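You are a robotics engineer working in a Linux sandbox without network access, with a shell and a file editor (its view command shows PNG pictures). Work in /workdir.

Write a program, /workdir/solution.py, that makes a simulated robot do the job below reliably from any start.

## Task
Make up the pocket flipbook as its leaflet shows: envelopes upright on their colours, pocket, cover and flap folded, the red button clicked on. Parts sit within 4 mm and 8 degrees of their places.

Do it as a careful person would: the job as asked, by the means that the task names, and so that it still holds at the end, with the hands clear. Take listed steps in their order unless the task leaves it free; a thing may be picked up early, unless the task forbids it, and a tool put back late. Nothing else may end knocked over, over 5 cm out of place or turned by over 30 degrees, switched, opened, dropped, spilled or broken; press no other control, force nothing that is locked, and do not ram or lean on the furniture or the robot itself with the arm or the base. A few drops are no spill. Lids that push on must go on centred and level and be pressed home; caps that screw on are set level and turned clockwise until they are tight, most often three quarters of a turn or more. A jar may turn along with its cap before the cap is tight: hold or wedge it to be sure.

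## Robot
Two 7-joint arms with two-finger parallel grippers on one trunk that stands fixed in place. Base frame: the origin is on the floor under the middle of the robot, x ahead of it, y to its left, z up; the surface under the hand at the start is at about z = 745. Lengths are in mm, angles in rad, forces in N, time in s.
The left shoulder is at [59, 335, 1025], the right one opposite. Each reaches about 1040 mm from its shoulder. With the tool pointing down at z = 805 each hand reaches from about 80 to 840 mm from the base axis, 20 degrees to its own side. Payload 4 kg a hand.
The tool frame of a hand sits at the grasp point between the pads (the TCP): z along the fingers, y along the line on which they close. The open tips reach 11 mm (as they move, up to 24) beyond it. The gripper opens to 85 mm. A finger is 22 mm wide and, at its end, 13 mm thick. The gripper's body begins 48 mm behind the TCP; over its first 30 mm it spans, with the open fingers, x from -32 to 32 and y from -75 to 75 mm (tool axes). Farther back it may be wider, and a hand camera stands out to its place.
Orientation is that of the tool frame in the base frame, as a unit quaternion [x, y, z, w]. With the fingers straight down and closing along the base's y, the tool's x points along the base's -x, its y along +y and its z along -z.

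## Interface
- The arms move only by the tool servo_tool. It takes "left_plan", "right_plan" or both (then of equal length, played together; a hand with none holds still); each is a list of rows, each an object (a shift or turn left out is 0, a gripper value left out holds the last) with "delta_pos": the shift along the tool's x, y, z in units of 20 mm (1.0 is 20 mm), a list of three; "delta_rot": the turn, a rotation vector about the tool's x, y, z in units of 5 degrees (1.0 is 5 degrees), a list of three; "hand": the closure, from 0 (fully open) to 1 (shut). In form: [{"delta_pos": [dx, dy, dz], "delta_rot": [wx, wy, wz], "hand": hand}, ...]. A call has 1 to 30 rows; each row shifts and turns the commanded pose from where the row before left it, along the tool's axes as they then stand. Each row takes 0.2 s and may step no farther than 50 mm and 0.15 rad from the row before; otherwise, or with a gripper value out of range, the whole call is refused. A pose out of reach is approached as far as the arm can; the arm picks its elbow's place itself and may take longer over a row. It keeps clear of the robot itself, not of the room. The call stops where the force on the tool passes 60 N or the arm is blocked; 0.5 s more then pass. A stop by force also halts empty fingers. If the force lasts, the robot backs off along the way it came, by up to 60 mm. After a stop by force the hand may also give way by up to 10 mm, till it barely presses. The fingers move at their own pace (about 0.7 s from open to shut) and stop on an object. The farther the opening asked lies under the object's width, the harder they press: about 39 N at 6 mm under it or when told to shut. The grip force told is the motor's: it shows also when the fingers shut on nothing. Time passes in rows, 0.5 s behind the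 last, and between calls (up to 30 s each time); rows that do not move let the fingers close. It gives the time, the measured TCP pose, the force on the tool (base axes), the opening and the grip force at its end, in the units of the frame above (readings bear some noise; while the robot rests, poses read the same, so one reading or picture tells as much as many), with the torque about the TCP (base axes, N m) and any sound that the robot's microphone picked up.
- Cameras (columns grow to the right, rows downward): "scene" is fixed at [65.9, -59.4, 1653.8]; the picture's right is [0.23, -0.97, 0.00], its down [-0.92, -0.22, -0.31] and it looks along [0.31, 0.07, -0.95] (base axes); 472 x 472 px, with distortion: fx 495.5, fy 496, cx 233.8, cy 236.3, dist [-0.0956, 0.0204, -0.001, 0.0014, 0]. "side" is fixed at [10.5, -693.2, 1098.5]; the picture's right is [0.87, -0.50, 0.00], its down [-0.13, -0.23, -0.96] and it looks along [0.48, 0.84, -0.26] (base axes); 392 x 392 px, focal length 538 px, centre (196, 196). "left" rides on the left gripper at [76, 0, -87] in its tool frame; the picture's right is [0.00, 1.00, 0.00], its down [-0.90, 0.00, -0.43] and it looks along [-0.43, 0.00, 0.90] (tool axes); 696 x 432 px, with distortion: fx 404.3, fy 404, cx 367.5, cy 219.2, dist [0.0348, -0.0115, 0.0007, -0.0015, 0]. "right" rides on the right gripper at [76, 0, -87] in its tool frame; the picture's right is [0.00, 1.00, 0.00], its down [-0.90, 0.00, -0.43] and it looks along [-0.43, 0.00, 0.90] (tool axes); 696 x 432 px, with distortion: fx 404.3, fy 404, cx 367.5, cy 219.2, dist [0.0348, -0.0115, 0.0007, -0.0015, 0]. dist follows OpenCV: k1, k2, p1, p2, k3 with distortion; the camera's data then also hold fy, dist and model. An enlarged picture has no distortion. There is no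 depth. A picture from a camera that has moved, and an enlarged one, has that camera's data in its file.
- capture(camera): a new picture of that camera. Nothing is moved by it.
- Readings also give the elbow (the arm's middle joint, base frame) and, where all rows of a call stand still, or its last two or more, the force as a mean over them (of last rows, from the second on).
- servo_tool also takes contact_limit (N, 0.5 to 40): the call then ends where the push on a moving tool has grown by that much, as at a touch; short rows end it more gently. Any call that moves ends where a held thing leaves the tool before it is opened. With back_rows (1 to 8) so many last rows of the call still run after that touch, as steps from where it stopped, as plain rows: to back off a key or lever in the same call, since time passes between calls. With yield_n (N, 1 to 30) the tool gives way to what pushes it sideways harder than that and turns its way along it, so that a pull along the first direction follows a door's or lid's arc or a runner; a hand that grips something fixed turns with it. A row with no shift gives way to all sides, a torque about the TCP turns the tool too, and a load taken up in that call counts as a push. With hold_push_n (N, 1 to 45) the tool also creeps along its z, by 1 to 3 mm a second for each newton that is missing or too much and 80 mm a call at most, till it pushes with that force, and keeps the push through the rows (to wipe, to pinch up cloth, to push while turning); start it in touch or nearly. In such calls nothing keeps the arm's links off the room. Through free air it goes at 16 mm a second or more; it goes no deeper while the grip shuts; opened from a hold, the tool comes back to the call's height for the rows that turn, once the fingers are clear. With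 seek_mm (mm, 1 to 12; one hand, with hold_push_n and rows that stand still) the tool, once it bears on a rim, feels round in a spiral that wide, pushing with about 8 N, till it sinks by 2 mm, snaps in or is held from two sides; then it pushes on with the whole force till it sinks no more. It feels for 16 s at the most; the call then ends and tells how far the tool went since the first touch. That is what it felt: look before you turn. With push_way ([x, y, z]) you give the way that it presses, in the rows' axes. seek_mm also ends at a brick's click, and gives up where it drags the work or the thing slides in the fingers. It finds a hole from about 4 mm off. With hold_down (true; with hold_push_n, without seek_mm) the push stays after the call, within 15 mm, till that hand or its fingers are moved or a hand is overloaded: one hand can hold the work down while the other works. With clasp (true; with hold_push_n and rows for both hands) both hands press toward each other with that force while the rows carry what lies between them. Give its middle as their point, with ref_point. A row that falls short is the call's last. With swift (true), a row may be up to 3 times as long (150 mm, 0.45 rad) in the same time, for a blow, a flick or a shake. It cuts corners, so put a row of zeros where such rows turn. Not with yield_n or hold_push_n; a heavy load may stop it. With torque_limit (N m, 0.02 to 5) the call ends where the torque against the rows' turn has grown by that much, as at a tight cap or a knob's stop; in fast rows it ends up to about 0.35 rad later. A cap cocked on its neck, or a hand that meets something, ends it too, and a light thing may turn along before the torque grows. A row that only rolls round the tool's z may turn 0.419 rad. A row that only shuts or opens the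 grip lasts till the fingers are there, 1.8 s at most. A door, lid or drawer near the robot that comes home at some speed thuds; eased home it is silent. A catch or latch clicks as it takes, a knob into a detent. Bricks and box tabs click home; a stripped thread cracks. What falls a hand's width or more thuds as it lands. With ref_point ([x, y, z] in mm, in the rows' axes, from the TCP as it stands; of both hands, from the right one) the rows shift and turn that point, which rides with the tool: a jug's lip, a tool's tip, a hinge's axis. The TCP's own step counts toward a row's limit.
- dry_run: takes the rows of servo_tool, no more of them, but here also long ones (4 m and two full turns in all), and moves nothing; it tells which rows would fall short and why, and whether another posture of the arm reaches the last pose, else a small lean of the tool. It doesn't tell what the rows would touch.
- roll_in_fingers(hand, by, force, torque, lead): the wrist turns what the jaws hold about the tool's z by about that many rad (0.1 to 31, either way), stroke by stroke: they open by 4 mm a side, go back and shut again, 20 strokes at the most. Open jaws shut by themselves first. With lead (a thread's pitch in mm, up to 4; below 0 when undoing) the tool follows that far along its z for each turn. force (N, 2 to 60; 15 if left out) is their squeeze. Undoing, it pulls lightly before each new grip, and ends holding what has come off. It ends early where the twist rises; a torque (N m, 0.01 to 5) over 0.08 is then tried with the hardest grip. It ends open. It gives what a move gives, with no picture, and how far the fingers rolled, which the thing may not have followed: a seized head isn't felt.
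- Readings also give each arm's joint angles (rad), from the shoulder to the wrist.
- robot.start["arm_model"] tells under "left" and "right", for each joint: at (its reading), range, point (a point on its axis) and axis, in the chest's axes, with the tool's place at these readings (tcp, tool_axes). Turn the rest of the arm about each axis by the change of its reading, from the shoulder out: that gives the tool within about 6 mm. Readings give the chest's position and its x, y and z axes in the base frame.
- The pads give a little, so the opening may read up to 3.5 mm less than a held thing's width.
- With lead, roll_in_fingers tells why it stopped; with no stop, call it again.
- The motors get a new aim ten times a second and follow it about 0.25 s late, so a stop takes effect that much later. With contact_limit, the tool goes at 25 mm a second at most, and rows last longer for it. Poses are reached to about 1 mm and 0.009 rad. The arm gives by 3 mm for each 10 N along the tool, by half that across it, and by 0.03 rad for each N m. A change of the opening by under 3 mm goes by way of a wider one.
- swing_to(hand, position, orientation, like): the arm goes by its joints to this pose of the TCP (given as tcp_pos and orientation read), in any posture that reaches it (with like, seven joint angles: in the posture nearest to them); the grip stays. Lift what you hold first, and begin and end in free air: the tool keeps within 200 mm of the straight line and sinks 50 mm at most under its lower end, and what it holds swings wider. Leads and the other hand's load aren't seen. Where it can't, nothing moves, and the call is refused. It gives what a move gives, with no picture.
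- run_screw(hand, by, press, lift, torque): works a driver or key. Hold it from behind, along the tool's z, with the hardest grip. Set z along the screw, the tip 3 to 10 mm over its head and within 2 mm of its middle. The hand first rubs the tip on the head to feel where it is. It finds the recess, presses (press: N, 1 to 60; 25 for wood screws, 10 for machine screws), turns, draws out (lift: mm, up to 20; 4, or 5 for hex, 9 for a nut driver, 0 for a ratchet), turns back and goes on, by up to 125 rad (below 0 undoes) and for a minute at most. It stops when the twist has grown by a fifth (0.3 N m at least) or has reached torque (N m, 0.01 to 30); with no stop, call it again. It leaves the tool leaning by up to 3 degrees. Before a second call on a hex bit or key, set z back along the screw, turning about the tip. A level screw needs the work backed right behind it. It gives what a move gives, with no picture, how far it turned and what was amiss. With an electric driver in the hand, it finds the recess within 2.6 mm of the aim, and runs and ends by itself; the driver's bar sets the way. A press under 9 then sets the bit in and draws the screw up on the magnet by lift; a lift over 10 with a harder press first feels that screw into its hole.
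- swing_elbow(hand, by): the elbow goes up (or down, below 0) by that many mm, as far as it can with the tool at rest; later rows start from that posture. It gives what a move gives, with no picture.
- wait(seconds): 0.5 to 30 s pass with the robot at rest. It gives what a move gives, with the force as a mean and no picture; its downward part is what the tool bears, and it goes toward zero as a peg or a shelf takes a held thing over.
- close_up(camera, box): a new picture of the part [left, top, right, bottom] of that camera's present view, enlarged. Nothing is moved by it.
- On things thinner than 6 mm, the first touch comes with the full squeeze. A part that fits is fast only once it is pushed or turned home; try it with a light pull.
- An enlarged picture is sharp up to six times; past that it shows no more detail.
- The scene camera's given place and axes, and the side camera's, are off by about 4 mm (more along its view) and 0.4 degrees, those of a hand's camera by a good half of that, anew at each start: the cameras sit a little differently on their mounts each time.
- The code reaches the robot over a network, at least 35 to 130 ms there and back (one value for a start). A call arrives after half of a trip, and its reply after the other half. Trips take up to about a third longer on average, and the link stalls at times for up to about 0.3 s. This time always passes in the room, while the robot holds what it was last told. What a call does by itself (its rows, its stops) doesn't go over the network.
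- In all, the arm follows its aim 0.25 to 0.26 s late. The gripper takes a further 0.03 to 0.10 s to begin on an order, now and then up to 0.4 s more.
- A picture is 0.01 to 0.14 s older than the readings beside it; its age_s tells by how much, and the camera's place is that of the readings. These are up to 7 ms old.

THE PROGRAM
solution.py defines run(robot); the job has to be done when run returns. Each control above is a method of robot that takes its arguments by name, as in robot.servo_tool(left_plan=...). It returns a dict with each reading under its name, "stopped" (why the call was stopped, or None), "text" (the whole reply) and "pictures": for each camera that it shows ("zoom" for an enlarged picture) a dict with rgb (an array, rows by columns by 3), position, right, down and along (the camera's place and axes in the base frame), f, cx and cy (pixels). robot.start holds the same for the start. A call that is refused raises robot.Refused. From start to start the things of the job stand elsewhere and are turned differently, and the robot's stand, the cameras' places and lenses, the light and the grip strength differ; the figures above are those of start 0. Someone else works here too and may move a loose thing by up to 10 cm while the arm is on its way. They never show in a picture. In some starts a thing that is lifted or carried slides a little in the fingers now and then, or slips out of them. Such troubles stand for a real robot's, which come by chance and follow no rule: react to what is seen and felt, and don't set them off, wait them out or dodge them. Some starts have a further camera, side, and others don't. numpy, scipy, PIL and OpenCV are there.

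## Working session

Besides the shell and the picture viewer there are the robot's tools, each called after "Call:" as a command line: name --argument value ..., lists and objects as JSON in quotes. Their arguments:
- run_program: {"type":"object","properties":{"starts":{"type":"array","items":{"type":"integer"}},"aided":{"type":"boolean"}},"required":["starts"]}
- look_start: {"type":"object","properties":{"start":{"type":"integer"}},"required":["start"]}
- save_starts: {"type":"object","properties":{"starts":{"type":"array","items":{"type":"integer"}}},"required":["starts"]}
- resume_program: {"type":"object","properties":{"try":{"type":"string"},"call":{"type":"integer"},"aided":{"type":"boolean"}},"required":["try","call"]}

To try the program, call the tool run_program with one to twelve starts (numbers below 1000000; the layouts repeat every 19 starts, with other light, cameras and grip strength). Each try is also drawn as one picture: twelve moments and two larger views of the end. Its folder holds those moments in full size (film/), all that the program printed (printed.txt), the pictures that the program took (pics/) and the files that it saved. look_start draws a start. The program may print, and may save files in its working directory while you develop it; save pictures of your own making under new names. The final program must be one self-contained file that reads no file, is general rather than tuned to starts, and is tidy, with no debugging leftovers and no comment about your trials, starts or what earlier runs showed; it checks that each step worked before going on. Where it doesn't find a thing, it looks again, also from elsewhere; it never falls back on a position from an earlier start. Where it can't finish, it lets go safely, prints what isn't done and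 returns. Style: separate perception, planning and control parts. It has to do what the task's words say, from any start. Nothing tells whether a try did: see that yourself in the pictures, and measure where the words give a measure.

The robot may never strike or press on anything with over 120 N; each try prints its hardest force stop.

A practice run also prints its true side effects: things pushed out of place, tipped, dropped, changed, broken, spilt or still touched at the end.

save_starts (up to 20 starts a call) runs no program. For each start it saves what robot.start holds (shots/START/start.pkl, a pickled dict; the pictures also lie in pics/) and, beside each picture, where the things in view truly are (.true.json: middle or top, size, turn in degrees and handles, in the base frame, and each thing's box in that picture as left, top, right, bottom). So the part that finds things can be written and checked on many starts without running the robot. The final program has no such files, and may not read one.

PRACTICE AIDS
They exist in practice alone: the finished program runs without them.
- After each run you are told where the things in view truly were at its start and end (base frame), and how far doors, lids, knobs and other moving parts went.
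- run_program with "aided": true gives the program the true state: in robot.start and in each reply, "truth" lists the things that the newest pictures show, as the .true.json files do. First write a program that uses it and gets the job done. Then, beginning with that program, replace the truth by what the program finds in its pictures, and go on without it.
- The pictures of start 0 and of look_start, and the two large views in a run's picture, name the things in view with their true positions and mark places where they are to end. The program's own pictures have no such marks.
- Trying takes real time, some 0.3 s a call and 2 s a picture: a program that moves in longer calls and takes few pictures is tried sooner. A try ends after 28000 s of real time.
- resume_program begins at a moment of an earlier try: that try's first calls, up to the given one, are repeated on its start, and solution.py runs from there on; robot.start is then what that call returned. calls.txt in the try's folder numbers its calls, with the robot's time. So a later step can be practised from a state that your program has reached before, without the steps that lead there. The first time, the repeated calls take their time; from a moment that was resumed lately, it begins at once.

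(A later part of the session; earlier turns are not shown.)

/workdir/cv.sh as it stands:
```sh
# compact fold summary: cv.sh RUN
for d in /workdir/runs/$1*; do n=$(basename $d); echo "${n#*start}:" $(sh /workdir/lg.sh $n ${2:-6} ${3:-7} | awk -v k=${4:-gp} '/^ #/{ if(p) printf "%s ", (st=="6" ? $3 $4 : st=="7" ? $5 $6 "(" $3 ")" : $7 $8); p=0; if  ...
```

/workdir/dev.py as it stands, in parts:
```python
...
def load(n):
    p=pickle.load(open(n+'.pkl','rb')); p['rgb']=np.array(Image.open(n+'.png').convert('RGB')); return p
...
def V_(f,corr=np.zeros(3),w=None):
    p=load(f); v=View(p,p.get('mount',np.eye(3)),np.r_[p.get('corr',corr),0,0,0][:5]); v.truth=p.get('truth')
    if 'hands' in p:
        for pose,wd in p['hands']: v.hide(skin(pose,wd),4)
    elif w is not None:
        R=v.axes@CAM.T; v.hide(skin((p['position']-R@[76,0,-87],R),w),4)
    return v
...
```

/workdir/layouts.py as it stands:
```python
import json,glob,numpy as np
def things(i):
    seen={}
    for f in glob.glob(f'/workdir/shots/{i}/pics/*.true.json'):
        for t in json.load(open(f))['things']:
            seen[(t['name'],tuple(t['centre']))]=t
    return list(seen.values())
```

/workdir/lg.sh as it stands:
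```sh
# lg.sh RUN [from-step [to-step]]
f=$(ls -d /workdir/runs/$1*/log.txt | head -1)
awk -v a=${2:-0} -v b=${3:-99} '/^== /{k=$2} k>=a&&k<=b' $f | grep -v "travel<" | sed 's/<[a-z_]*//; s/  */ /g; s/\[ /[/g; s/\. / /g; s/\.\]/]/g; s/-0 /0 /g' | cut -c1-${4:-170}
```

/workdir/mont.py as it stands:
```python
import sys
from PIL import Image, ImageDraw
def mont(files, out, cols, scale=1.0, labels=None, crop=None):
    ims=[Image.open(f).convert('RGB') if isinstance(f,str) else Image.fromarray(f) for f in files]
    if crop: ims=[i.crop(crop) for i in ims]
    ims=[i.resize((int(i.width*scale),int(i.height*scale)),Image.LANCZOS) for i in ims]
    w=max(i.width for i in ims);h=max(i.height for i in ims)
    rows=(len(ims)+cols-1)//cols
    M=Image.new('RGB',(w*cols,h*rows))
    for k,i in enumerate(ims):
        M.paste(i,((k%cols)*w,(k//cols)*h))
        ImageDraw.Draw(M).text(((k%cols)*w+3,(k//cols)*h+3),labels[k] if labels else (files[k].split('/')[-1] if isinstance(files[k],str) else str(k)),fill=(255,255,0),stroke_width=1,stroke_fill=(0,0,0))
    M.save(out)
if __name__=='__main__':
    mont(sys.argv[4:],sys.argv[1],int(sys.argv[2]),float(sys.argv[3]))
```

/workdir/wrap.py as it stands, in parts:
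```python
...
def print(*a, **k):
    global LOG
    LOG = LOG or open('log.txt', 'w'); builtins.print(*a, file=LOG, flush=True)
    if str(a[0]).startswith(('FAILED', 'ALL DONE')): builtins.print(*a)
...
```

Call:
run_program --starts '[61,62,63,64,65,66]' --aided true

```text
start 61: the program ran to its end; ended at 449 s after 269 calls; force stops 0; side effects: folio cover is still touched; folio flap is still touched; picture: runs/059_start61/film.png
truly, at the start (base frame, mm): scored flipbook middle [521.0, -45.0, 755.0], turned -111.0 degrees; hook-backed envelope middle [748.0, 43.0, 759.0], turned -132.0 degrees; hook-backed envelope middle [397.0, -134.0, 759.0], turned -134.0 degrees; hook-backed envelope middle [459.0, -194.0, 759.0], turned -134.0 degrees; hook-backed envelope middle [684.0, 101.0, 759.0], turned -132.0 degrees; closure button middle [407.0, -9.0, 751.0], turned 132.0 degrees; envelope rest middle [428.0, -164.0, 751.0], turned -44.0 degrees; scored flipbook closure flap middle [496.0, -111.0, 752.0], turned to 22.0 degrees (shut 90.0, open 0.0); scored flipbook cover middle [554.0, 42.0, 751.0], turned to 6.9 degrees (shut 90.0, open 0.0); scored flipbook pocket middle [443.0, -28.0, 751.0], turned to 20.0 degrees (shut 90.0, open 0.0); scored flipbook gusset middle [462.0, -23.0, 746.0], turned to -0.0 degrees (shut 90.0, open 0.0); scored flipbook wing middle [504.0, -91.0, 746.0], turned to -0.0 degrees (shut 90.0, open 0.0); scored flipbook spine middle [538.0, -1.0, 746.0], turned to -0.0 degrees (shut 90.0, open 0.0); pocket flipbook leaflet middle [744.0, -286.0, 878.0], turned -134.0 degrees; battery tea light middle [689.0, 237.0, 763.0], turned -135.0 degrees; envelope rest middle [716.0, 72.0, 751.0], turned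 -42.0 degrees
truly, at the end (base frame, mm): scored flipbook middle [520.0, -49.0, 754.0], turned -110.0 degrees; hook-backed envelope middle [549.0, -57.0, 750.0], turned 70.0 degrees; hook-backed envelope middle [492.0, -37.0, 752.0], turned 70.0 degrees; hook-backed envelope middle [550.0, -59.0, 748.0], turned -110.0 degrees; hook-backed envelope middle [491.0, -39.0, 748.0], turned -110.0 degrees; closure button middle [631.0, 3.0, 751.0], turned 131.0 degrees; scored flipbook closure flap middle [496.0, -116.0, 746.0], turned to -0.3 degrees (shut 90.0, open 0.0); scored flipbook wing middle [504.0, -95.0, 746.0], turned to 0.2 degrees (shut 90.0, open 0.0); scored flipbook cover middle [521.0, -48.0, 754.0], turned to 86.1 degrees (shut 90.0, open 0.0); scored flipbook spine middle [535.0, -9.0, 750.0], turned to 94.1 degrees (shut 90.0, open 0.0); scored flipbook pocket middle [472.0, -43.0, 750.0], turned to 122.2 degrees (shut 90.0, open 0.0); envelope rest middle [428.0, -164.0, 751.0], turned -44.0 degrees; scored flipbook gusset middle [463.0, -28.0, 748.0], turned to 56.5 degrees (shut 90.0, open 0.0); envelope rest middle [716.0, 72.0, 751.0], turned -42.0 degrees; pocket flipbook leaflet middle [744.0, -286.0, 878.0], turned -134.0 degrees; snowy roof middle [757.0, 160.0, 775.0], turned -135.0 degrees
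truly, parts that move: scored flipbook closure flap turns from 90 (shut) to 0 (open) degrees: 22 at the start, -0.3 to 22 on the way, -0.3 at the end; scored flipbook cover turns from 90 (shut) to 0 (open) degrees: 6.9 at the start, 2.8 to 86.2 on the way, 86.1 at the end; scored flipbook pocket turns from 90 (shut) to 0 (open) degrees: 20 at the start, 20 to 122.2 on the way, 122.2 at the end; scored flipbook gusset turns from 90 (shut) to 0 (open) degrees: -0 at the start, -0 to 68.4 on the way, 56.5 at the end; scored flipbook wing turns from 90 (shut) to 0 (open) degrees: -0 at the start, -2 to 0.9 on the way, 0.2 at the end; scored flipbook spine turns from 90 (shut) to 0 (open) degrees: -0 at the start, -3.2 to 94.2 on the way, 94.1 at the end
ALL DONE 269 448.0

start 62: the program ran to its end; ended at 443 s after 264 calls; force stops 0; side effects: folio cover is still touched; folio flap is still touched; picture: runs/059_start62/film.png
truly, at the start (base frame, mm): scored flipbook middle [381.0, -38.0, 755.0], turned -96.0 degrees; hook-backed envelope middle [412.0, 212.0, 759.0], turned -87.0 degrees; hook-backed envelope middle [297.0, -158.0, 759.0], turned -106.0 degrees; hook-backed envelope middle [379.0, -182.0, 759.0], turned -106.0 degrees; hook-backed envelope middle [326.0, 207.0, 759.0], turned -87.0 degrees; closure button middle [276.0, 118.0, 751.0], turned 149.0 degrees; pocket flipbook leaflet middle [608.0, 22.0, 878.0], turned -77.0 degrees; tall fir half middle [531.0, 310.0, 797.0], turned -90.0 degrees; window wall middle [469.0, 330.0, 780.0], turned -90.0 degrees; gable wall middle [531.0, 394.0, 806.0], turned -90.0 degrees; snowy roof middle [372.0, 298.0, 775.0], turned -90.0 degrees; envelope rest middle [369.0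, 210.0, 751.0], turned 3.0 degrees; scored flipbook cover middle [391.0, 55.0, 751.0], turned to 6.9 degrees (shut 90.0, open 0.0); envelope rest middle [338.0, -170.0, 751.0], turned -16.0 degrees; scored flipbook closure flap middle [374.0, -108.0, 752.0], turned to 22.0 degrees (shut 90.0, open 0.0); short fir half middle [469.0, 414.0, 785.0], turned -90.0 degrees
truly, at the end (base frame, mm): scored flipbook middle [385.0, -29.0, 754.0], turned -96.0 degrees; hook-backed envelope middle [416.0, -29.0, 750.0], turned 84.0 degrees; hook-backed envelope middle [353.0, -23.0, 752.0], turned 84.0 degrees; hook-backed envelope middle [416.0, -32.0, 748.0], turned -96.0 degrees; hook-backed envelope middle [355.0, -26.0, 748.0], turned -96.0 degrees; closure button middle [276.0, 118.0, 751.0], turned 149.0 degrees; scored flipbook closure flap middle [377.0, -100.0, 746.0], turned to -0.3 degrees (shut 90.0, open 0.0); scored flipbook wing middle [380.0, -77.0, 746.0], turned to 0.3 degrees (shut 90.0, open 0.0); scored flipbook cover middle [385.0, -27.0, 754.0], turned to 95.2 degrees (shut 90.0, open 0.0); scored flipbook spine middle [389.0, 14.0, 750.0], turned to 85.0 degrees (shut 90.0, open 0.0); scored flipbook pocket middle [337.0, -36.0, 750.0], turned to 111.4 degrees (shut 90.0, open 0.0); envelope rest middle [338.0, -170.0, 751.0], turned -16.0 degrees; scored flipbook gusset middle [324.0, -23.0, 748.0], turned to 67.8 degrees (shut 90.0, open 0.0); pocket flipbook leaflet middle [608.0, 22.0, 878.0], turned -77.0 degrees; envelope rest middle [369.0, 210.0, 751.0], turned 3.0 degrees; snowy roof middle [372.0, 298.0, 775.0], turned -90.0 degrees
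truly, parts that move: scored flipbook cover turns from 90 (shut) to 0 (open) degrees: 6.9 at the start, 2.9 to 96.1 on the way, 95.2 at the end; scored flipbook closure flap turns from 90 (shut) to 0 (open) degrees: 22 at the start, -0.3 to 22 on the way, -0.3 at the end; scored flipbook spine turns from 90 (shut) to 0 (open) degrees: -0 at the start, -3.2 to 85 on the way, 85 at the end; scored flipbook gusset turns from 90 (shut) to 0 (open) degrees: -0 at the start, -0 to 81.2 on the way, 67.8 at the end; scored flipbook wing turns from 90 (shut) to 0 (open) degrees: -0 at the start, -1.9 to 0.6 on the way, 0.3 at the end; scored flipbook pocket turns from 90 (shut) to 0 (open) degrees: 20 at the start, 20 to 111.4 on the way, 111.4 at the end
ALL DONE 264 441.9

start 63: the program ran to its end; ended at 232 s after 130 calls; force stops 0; side effects: none; picture: runs/059_start63/film.png
truly, at the start (base frame, mm): scored flipbook middle [456.0, 78.0, 755.0], turned -67.0 degrees; hook-backed envelope middle [435.0, 290.0, 759.0], turned -93.0 degrees; hook-backed envelope middle [393.0, -70.0, 759.0], turned -85.0 degrees; hook-backed envelope middle [478.0, -63.0, 759.0], turned -85.0 degrees; hook-backed envelope middle [349.0, 294.0, 759.0], turned -93.0 degrees; closure button middle [369.0, -135.0, 751.0], turned 19.0 degrees; snowy roof middle [422.0, 398.0, 775.0], turned -90.0 degrees; envelope rest middle [392.0, 292.0, 751.0], turned -3.0 degrees; window wall middle [519.0, 430.0, 780.0], turned -90.0 degrees; envelope rest middle [435.0, -66.0, 751.0], turned 5.0 degrees; scored flipbook pocket middle [388.0, 37.0, 751.0], turned to 20.0 degrees (shut 90.0, open 0.0); tall fir half middle [581.0, 410.0, 797.0], turned -90.0 degrees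; scored flipbook cover middle [420.0, 164.0, 751.0], turned to 6.9 degrees (shut 90.0, open 0.0); scored flipbook gusset middle [399.0, 54.0, 746.0], turned to -0.0 degrees (shut 90.0, open 0.0); scored flipbook closure flap middle [483.0, 13.0, 752.0], turned to 22.0 degrees (shut 90.0, open 0.0); scored flipbook wing middle [475.0, 33.0, 746.0], turned to -0.0 degrees (shut 90.0, open 0.0)
truly, at the end (base frame, mm): scored flipbook middle [452.0, 87.0, 755.0], turned -67.0 degrees; hook-backed envelope middle [447.0, 185.0, 749.0], turned -68.0 degrees; hook-backed envelope middle [393.0, -70.0, 759.0], turned -85.0 degrees; hook-backed envelope middle [478.0, -63.0, 759.0], turned -85.0 degrees; hook-backed envelope middle [401.0, 132.0, 749.0], turned -68.0 degrees; closure button middle [498.0, 199.0, 751.0], turned 19.0 degrees; snowy roof middle [422.0, 398.0, 775.0], turned -90.0 degrees; battery tea light middle [320.0, 405.0, 763.0], turned -90.0 degrees; window wall middle [519.0, 430.0, 780.0], turned -90.0 degrees; envelope rest middle [392.0, 292.0, 751.0], turned -3.0 degrees; short fir half middle [519.0, 514.0, 785.0], turned -90.0 degrees; village base middle [350.0, 630.0, 754.0], turned -90.0 degrees; gable wall middle [581.0, 494.0, 806.0], turned -90.0 degrees; door wall middle [519.0, 598.0, 796.0], turned -90.0 degrees; tall fir half middle [581.0, 410.0, 797.0], turned -90.0 degrees; window wall middle [581.0, 578.0, 790.0], turned -90.0 degrees
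truly, parts that move: scored flipbook pocket turns from 90 (shut) to 0 (open) degrees: 20 at the start, 20 to 20 on the way, 20 at the end; scored flipbook cover turns from 90 (shut) to 0 (open) degrees: 6.9 at the start, 3.4 to 6.9 on the way, 4 at the end; scored flipbook gusset turns from 90 (shut) to 0 (open) degrees: -0 at the start, -0 to 0.4 on the way, 0.4 at the end; scored flipbook closure flap turns from 90 (shut) to 0 (open) degrees: 22 at the start, 22 to 22 on the way, 22 at the end; scored flipbook wing turns from 90 (shut) to 0 (open) degrees: -0 at the start, -0 to 0.3 on the way, 0.3 at the end; scored flipbook spine turns from 90 (shut) to 0 (open) degrees: -0 at the start, -2.8 to 0.2 on the way, -2.5 at the end
FAILED the cream envelope the cream envelope did not come to lie on its colour

start 64: the program ran to its end; ended at 428 s after 271 calls; force stops 0; side effects: folio cover is still touched; folio flap is still touched; picture: runs/059_start64/film.png
truly, at the start (base frame, mm): scored flipbook middle [372.0, 70.0, 755.0], turned -110.0 degrees; hook-backed envelope middle [348.0, 257.0, 759.0], turned -77.0 degrees; hook-backed envelope middle [298.0, -104.0, 759.0], turned -111.0 degrees; hook-backed envelope middle [378.0, -136.0, 759.0], turned -111.0 degrees; hook-backed envelope middle [265.0, 237.0, 759.0], turned -77.0 degrees; closure button middle [504.0, -165.0, 751.0], turned -15.0 degrees; tall fir half middle [531.0, 360.0, 797.0], turned -90.0 degrees; gable wall middle [531.0, 444.0, 806.0], turned -90.0 degrees; window wall middle [469.0, 380.0, 780.0], turned -90.0 degrees; short fir half middle [469.0, 464.0, 785.0], turned -90.0 degrees; snowy roof middle [372.0, 348.0, 775.0], turned -90.0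 degrees; window wall middle [531.0, 528.0, 790.0], turned -90.0 degrees; scored flipbook closure flap middle [348.0, 4.0, 752.0], turned to 22.0 degrees (shut 90.0, open 0.0); door wall middle [469.0, 548.0, 796.0], turned -90.0 degrees; scored flipbook wing middle [355.0, 25.0, 746.0], turned to -0.0 degrees (shut 90.0, open 0.0); envelope rest middle [338.0, -120.0, 751.0], turned -21.0 degrees
truly, at the end (base frame, mm): scored flipbook middle [371.0, 68.0, 754.0], turned -110.0 degrees; hook-backed envelope middle [401.0, 60.0, 750.0], turned 70.0 degrees; hook-backed envelope middle [344.0, 80.0, 752.0], turned 71.0 degrees; hook-backed envelope middle [402.0, 57.0, 748.0], turned -110.0 degrees; hook-backed envelope middle [344.0, 79.0, 748.0], turned -110.0 degrees; closure button middle [482.0, 120.0, 751.0], turned -14.0 degrees; scored flipbook closure flap middle [347.0, 1.0, 746.0], turned to -0.3 degrees (shut 90.0, open 0.0); scored flipbook wing middle [354.0, 22.0, 746.0], turned to 0.3 degrees (shut 90.0, open 0.0); scored flipbook cover middle [372.0, 71.0, 754.0], turned to 98.4 degrees (shut 90.0, open 0.0); scored flipbook spine middle [385.0, 109.0, 750.0], turned to 81.8 degrees (shut 90.0, open 0.0); scored flipbook pocket middle [323.0, 73.0, 750.0], turned to 107.1 degrees (shut 90.0, open 0.0); scored flipbook gusset middle [313.0, 88.0, 748.0], turned to 72.3 degrees (shut 90.0, open 0.0); envelope rest middle [338.0, -120.0, 751.0], turned -21.0 degrees; envelope rest middle [307.0, 247.0, 751.0], turned 13.0 degrees; pocket flipbook leaflet middle [661.0, 51.0, 878.0], turned -89.0 degrees; snowy roof middle [372.0, 348.0, 775.0], turned -90.0 degrees
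truly, parts that move: scored flipbook closure flap turns from 90 (shut) to 0 (open) degrees: 22 at the start, -0.3 to 22 on the way, -0.3 at the end; scored flipbook wing turns from 90 (shut) to 0 (open) degrees: -0 at the start, -2 to 0.6 on the way, 0.3 at the end; scored flipbook spine turns from 90 (shut) to 0 (open) degrees: -0 at the start, -3.2 to 82.9 on the way, 81.8 at the end; scored flipbook cover turns from 90 (shut) to 0 (open) degrees: 6.9 at the start, 2.8 to 98.4 on the way, 98.4 at the end; scored flipbook gusset turns from 90 (shut) to 0 (open) degrees: -0 at the start, -0 to 82.6 on the way, 72.3 at the end; scored flipbook pocket turns from 90 (shut) to 0 (open) degrees: 20 at the start, 20 to 107.1 on the way, 107.1 at the end
ALL DONE 271 426.9

start 65: the program ran to its end; ended at 564 s after 305 calls; force stops 0; side effects: folio cover is still touched; folio flap is still touched; picture: runs/059_start65/film.png
truly, at the start (base frame, mm): scored flipbook middle [342.0, -61.0, 755.0], turned -105.0 degrees; hook-backed envelope middle [364.0, 118.0, 759.0], turned -103.0 degrees; hook-backed envelope middle [304.0, -246.0, 759.0], turned -89.0 degrees; hook-backed envelope middle [390.0, -245.0, 759.0], turned -89.0 degrees; hook-backed envelope middle [280.0, 137.0, 759.0], turned -103.0 degrees; closure button middle [303.0, -178.0, 751.0], turned -86.0 degrees; tall fir half middle [531.0, 260.0, 797.0], turned -90.0 degrees; window wall middle [469.0, 280.0, 780.0], turned -90.0 degrees; gable wall middle [531.0, 344.0, 806.0], turned -90.0 degrees; pocket flipbook leaflet middle [636.0, -38.0, 878.0], turned -86.0 degrees; snowy roof middle [372.0, 248.0, 775.0], turned -90.0 degrees; short fir half middle [469.0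, 364.0, 785.0], turned -90.0 degrees; scored flipbook cover middle [366.0, 29.0, 751.0], turned to 6.9 degrees (shut 90.0, open 0.0); envelope rest middle [322.0, 128.0, 751.0], turned -13.0 degrees; envelope rest middle [347.0, -246.0, 751.0], turned 1.0 degrees; window wall middle [531.0, 428.0, 790.0], turned -90.0 degrees
truly, at the end (base frame, mm): scored flipbook middle [381.0, -58.0, 754.0], turned -96.0 degrees; hook-backed envelope middle [413.0, -58.0, 750.0], turned 84.0 degrees; hook-backed envelope middle [351.0, -55.0, 752.0], turned 84.0 degrees; hook-backed envelope middle [411.0, -62.0, 748.0], turned -96.0 degrees; hook-backed envelope middle [350.0, -54.0, 748.0], turned -96.0 degrees; closure button middle [475.0, 24.0, 751.0], turned -86.0 degrees; scored flipbook closure flap middle [373.0, -129.0, 746.0], turned to -0.4 degrees (shut 90.0, open 0.0); scored flipbook wing middle [375.0, -106.0, 746.0], turned to 0.4 degrees (shut 90.0, open 0.0); scored flipbook cover middle [381.0, -58.0, 754.0], turned to 80.6 degrees (shut 90.0, open 0.0); scored flipbook spine middle [385.0, -16.0, 750.0], turned to 99.6 degrees (shut 90.0, open 0.0); scored flipbook pocket middle [333.0, -64.0, 750.0], turned to 112.0 degrees (shut 90.0, open 0.0); scored flipbook gusset middle [320.0, -51.0, 748.0], turned to 67.2 degrees (shut 90.0, open 0.0); envelope rest middle [347.0, -246.0, 751.0], turned 1.0 degrees; envelope rest middle [322.0, 128.0, 751.0], turned -13.0 degrees; pocket flipbook leaflet middle [636.0, -38.0, 878.0], turned -86.0 degrees; snowy roof middle [372.0, 248.0, 775.0], turned -90.0 degrees
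truly, parts that move: scored flipbook cover turns from 90 (shut) to 0 (open) degrees: 6.9 at the start, 2.9 to 98.1 on the way, 80.6 at the end; scored flipbook spine turns from 90 (shut) to 0 (open) degrees: -0 at the start, -3.2 to 99.6 on the way, 99.6 at the end; scored flipbook gusset turns from 90 (shut) to 0 (open) degrees: -0 at the start, -0 to 78.2 on the way, 67.2 at the end; scored flipbook pocket turns from 90 (shut) to 0 (open) degrees: 20 at the start, 20 to 112 on the way, 112 at the end; scored flipbook wing turns from 90 (shut) to 0 (open) degrees: -0 at the start, -1.9 to 0.7 on the way, 0.4 at the end; scored flipbook closure flap turns from 90 (shut) to 0 (open) degrees: 22 at the start, -0.4 to 22 on the way, -0.4 at the end
ALL DONE 305 563.2

start 66: the program ran to its end; ended at 490 s after 302 calls; force stops 0; side effects: folio cover is still touched; folio flap is still touched; picture: runs/059_start66/film.png
truly, at the start (base frame, mm): scored flipbook middle [387.0, 105.0, 755.0], turned -99.0 degrees; hook-backed envelope middle [419.0, 290.0, 759.0], turned -99.0 degrees; hook-backed envelope middle [325.0, -104.0, 759.0], turned -74.0 degrees; hook-backed envelope middle [408.0, -80.0, 759.0], turned -74.0 degrees; hook-backed envelope middle [334.0, 304.0, 759.0], turned -99.0 degrees; closure button middle [489.0, 64.0, 751.0], turned -100.0 degrees; tall fir half middle [581.0, 410.0, 797.0], turned -90.0 degrees; window wall middle [519.0, 430.0, 780.0], turned -90.0 degrees; gable wall middle [581.0, 494.0, 806.0], turned -90.0 degrees; snowy roof middle [422.0, 398.0, 775.0], turned -90.0 degrees; short fir half middle [519.0, 514.0, 785.0], turned -90.0 degrees; envelope rest middle [376.0, 297.0, 751.0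], turned -9.0 degrees; window wall middle [581.0, 578.0, 790.0], turned -90.0 degrees; scored flipbook cover middle [400.0, 197.0, 751.0], turned to 6.9 degrees (shut 90.0, open 0.0); envelope rest middle [366.0, -92.0, 751.0], turned 16.0 degrees; scored flipbook closure flap middle [376.0, 35.0, 752.0], turned to 22.0 degrees (shut 90.0, open 0.0)
truly, at the end (base frame, mm): scored flipbook middle [383.0, 89.0, 754.0], turned -97.0 degrees; hook-backed envelope middle [415.0, 85.0, 750.0], turned 83.0 degrees; hook-backed envelope middle [354.0, 93.0, 752.0], turned 83.0 degrees; hook-backed envelope middle [415.0, 86.0, 748.0], turned -97.0 degrees; hook-backed envelope middle [354.0, 92.0, 748.0], turned -97.0 degrees; closure button middle [489.0, 64.0, 751.0], turned -100.0 degrees; scored flipbook closure flap middle [374.0, 18.0, 746.0], turned to -0.3 degrees (shut 90.0, open 0.0); scored flipbook wing middle [377.0, 41.0, 746.0], turned to 0.3 degrees (shut 90.0, open 0.0); scored flipbook cover middle [383.0, 89.0, 754.0], turned to 80.4 degrees (shut 90.0, open 0.0); scored flipbook spine middle [388.0, 131.0, 750.0], turned to 99.8 degrees (shut 90.0, open 0.0); scored flipbook pocket middle [336.0, 84.0, 750.0], turned to 107.3 degrees (shut 90.0, open 0.0); scored flipbook gusset middle [323.0, 97.0, 748.0], turned to 72.1 degrees (shut 90.0, open 0.0); envelope rest middle [366.0, -92.0, 751.0], turned 16.0 degrees; envelope rest middle [376.0, 297.0, 751.0], turned -9.0 degrees; pocket flipbook leaflet middle [666.0, 77.0, 878.0], turned -85.0 degrees; snowy roof middle [422.0, 398.0, 775.0], turned -90.0 degrees
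truly, parts that move: scored flipbook cover turns from 90 (shut) to 0 (open) degrees: 6.9 at the start, 0.9 to 82.8 on the way, 80.4 at the end; scored flipbook closure flap turns from 90 (shut) to 0 (open) degrees: 22 at the start, -0.3 to 22 on the way, -0.3 at the end; scored flipbook spine turns from 90 (shut) to 0 (open) degrees: -0 at the start, -2.9 to 99.8 on the way, 99.8 at the end; scored flipbook gusset turns from 90 (shut) to 0 (open) degrees: -0 at the start, -0 to 83.5 on the way, 72.1 at the end; scored flipbook wing turns from 90 (shut) to 0 (open) degrees: -0 at the start, -1.7 to 1.3 on the way, 0.3 at the end; scored flipbook pocket turns from 90 (shut) to 0 (open) degrees: 20 at the start, 20 to 107.3 on the way, 107.3 at the end
ALL DONE 302 489.0
```

```bash
cd /workdir && sh cv.sh 059
```

```text
61: sw@-78.3,3.3=g10p74 sq@-70.5,0.7=g15p92 sq@-68.9,2.5=g38p69 sq@-67.3,3.6=g68p38 sw@-28.8,15.8=g66p98 ho@-28.9,5.4=g65p115 | g65 p116 s0 c4 w1 f22 fo@-39.8,56.1=s58c40(g63) ho@49.9,1.7=s52c46(g54) fo@-59.5,60.5=s49c44(g54) fo@-8.2,20.7=s88c76(g54) ho@71.7,1.7=s89c76(g49) la@-6.2,11.1=s94c86(g56) se@-6.5,9.7=s94c86(g56) | g56 p122 s94 c86 w0 f0
62: sw@-79.3,3.3=g10p73 sq@-71.4,0.8=g14p92 sq@-70.8,1.4=g23p82 sq@-68.6,3.8=g67p38 sq@-67.2,4.3=g81p23 sw@-29.8,16.7=g76p87 ho@-30.2,5.6=g75p106 | g74 p107 s0 c4 w0 f22 fo@-39.3,56.3=s54c45(g71) ho@49.6,1.2=s52c47(g64) fo@-61.3,60.2=s47c44(g64) fo@-7,19.8=s84c83(g64) ho@71.3,1.6=s82c83(g59) la@-5.4,11.2=s84c96(g68) se@-5.5,9.6=s84c96(g68) | g68 p111 s85 c95 w0 f0
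63:
64: sw@-79,3.5=g10p73 sq@-71.2,1=g15p91 sq@-70.6,1.9=g29p76 sq@-68.5,3.9=g72p34 sq@-67.3,4.5=g83p22 sw@-28.9,16=g77p88 ho@-28.7,5.5=g78p103 | g78 p103 s0 c4 w1 f22 fo@-39.2,56.5=s50c49(g77) ho@50.3,1.6=s47c52(g70) fo@-60.5,58.4=s46c46(g70) fo@-6.4,21.1=s79c86(g70) ho@72,1.8=s77c86(g61) la@-4.7,15.3=s83c91(g69) se@-4.5,9.7=s82c98(g72) | g72 p107 s82 c98 w0 f0
65: sw@-78.3,3.7=g10p74 sq@-70.7,0.6=g10p96 sq@-69.9,1.9=g26p79 sq@-68.4,3.8=g62p43 sq@-67.1,4.2=g78p27 sw@-28.9,16.5=g72p92 ho@-28.9,5.5=g73p108 | g72 p108 s0 c4 w1 f22 fo@-39.2,56.9=s52c46(g70) ho@50.2,1.7=s51c48(g62) fo@-60.1,59=s47c46(g62) fo@-7.9,21.8=s74c92(g63) ho@71,1.6=s71c92(g55) la@-6.1,16.4=s73c98(g60) se@-5.8,15=s74c97(g60) se@-5.4,14.9=s76c95(g60) se@-1.6,10.1=s94c86(g67) | g67 p112 s100 c81 w0 f0
66: sw@-78.4,3.4=g11p75 sq@-71.2,0.7=g14p92 sq@-71,1.6=g25p81 sq@-69.1,3.9=g66p39 sq@-67.6,4.3=g84p22 sw@-29.2,16=g78p87 ho@-29.5,5.6=g78p103 | g78 p103 s0 c3 w1 f22 fo@-39.7,55.9=s61c37(g76) ho@49.6,1.5=s57c41(g68) fo@-60.6,59.3=s51c41(g68) fo@-7.7,20.3=s92c73(g68) ho@72.1,1.5=s93c70(g60) la@-6.3,11.3=s97c83(g72) se@-6.1,9.8=s99c81(g72) | g72 p107 s100 c80 w0 f0
```

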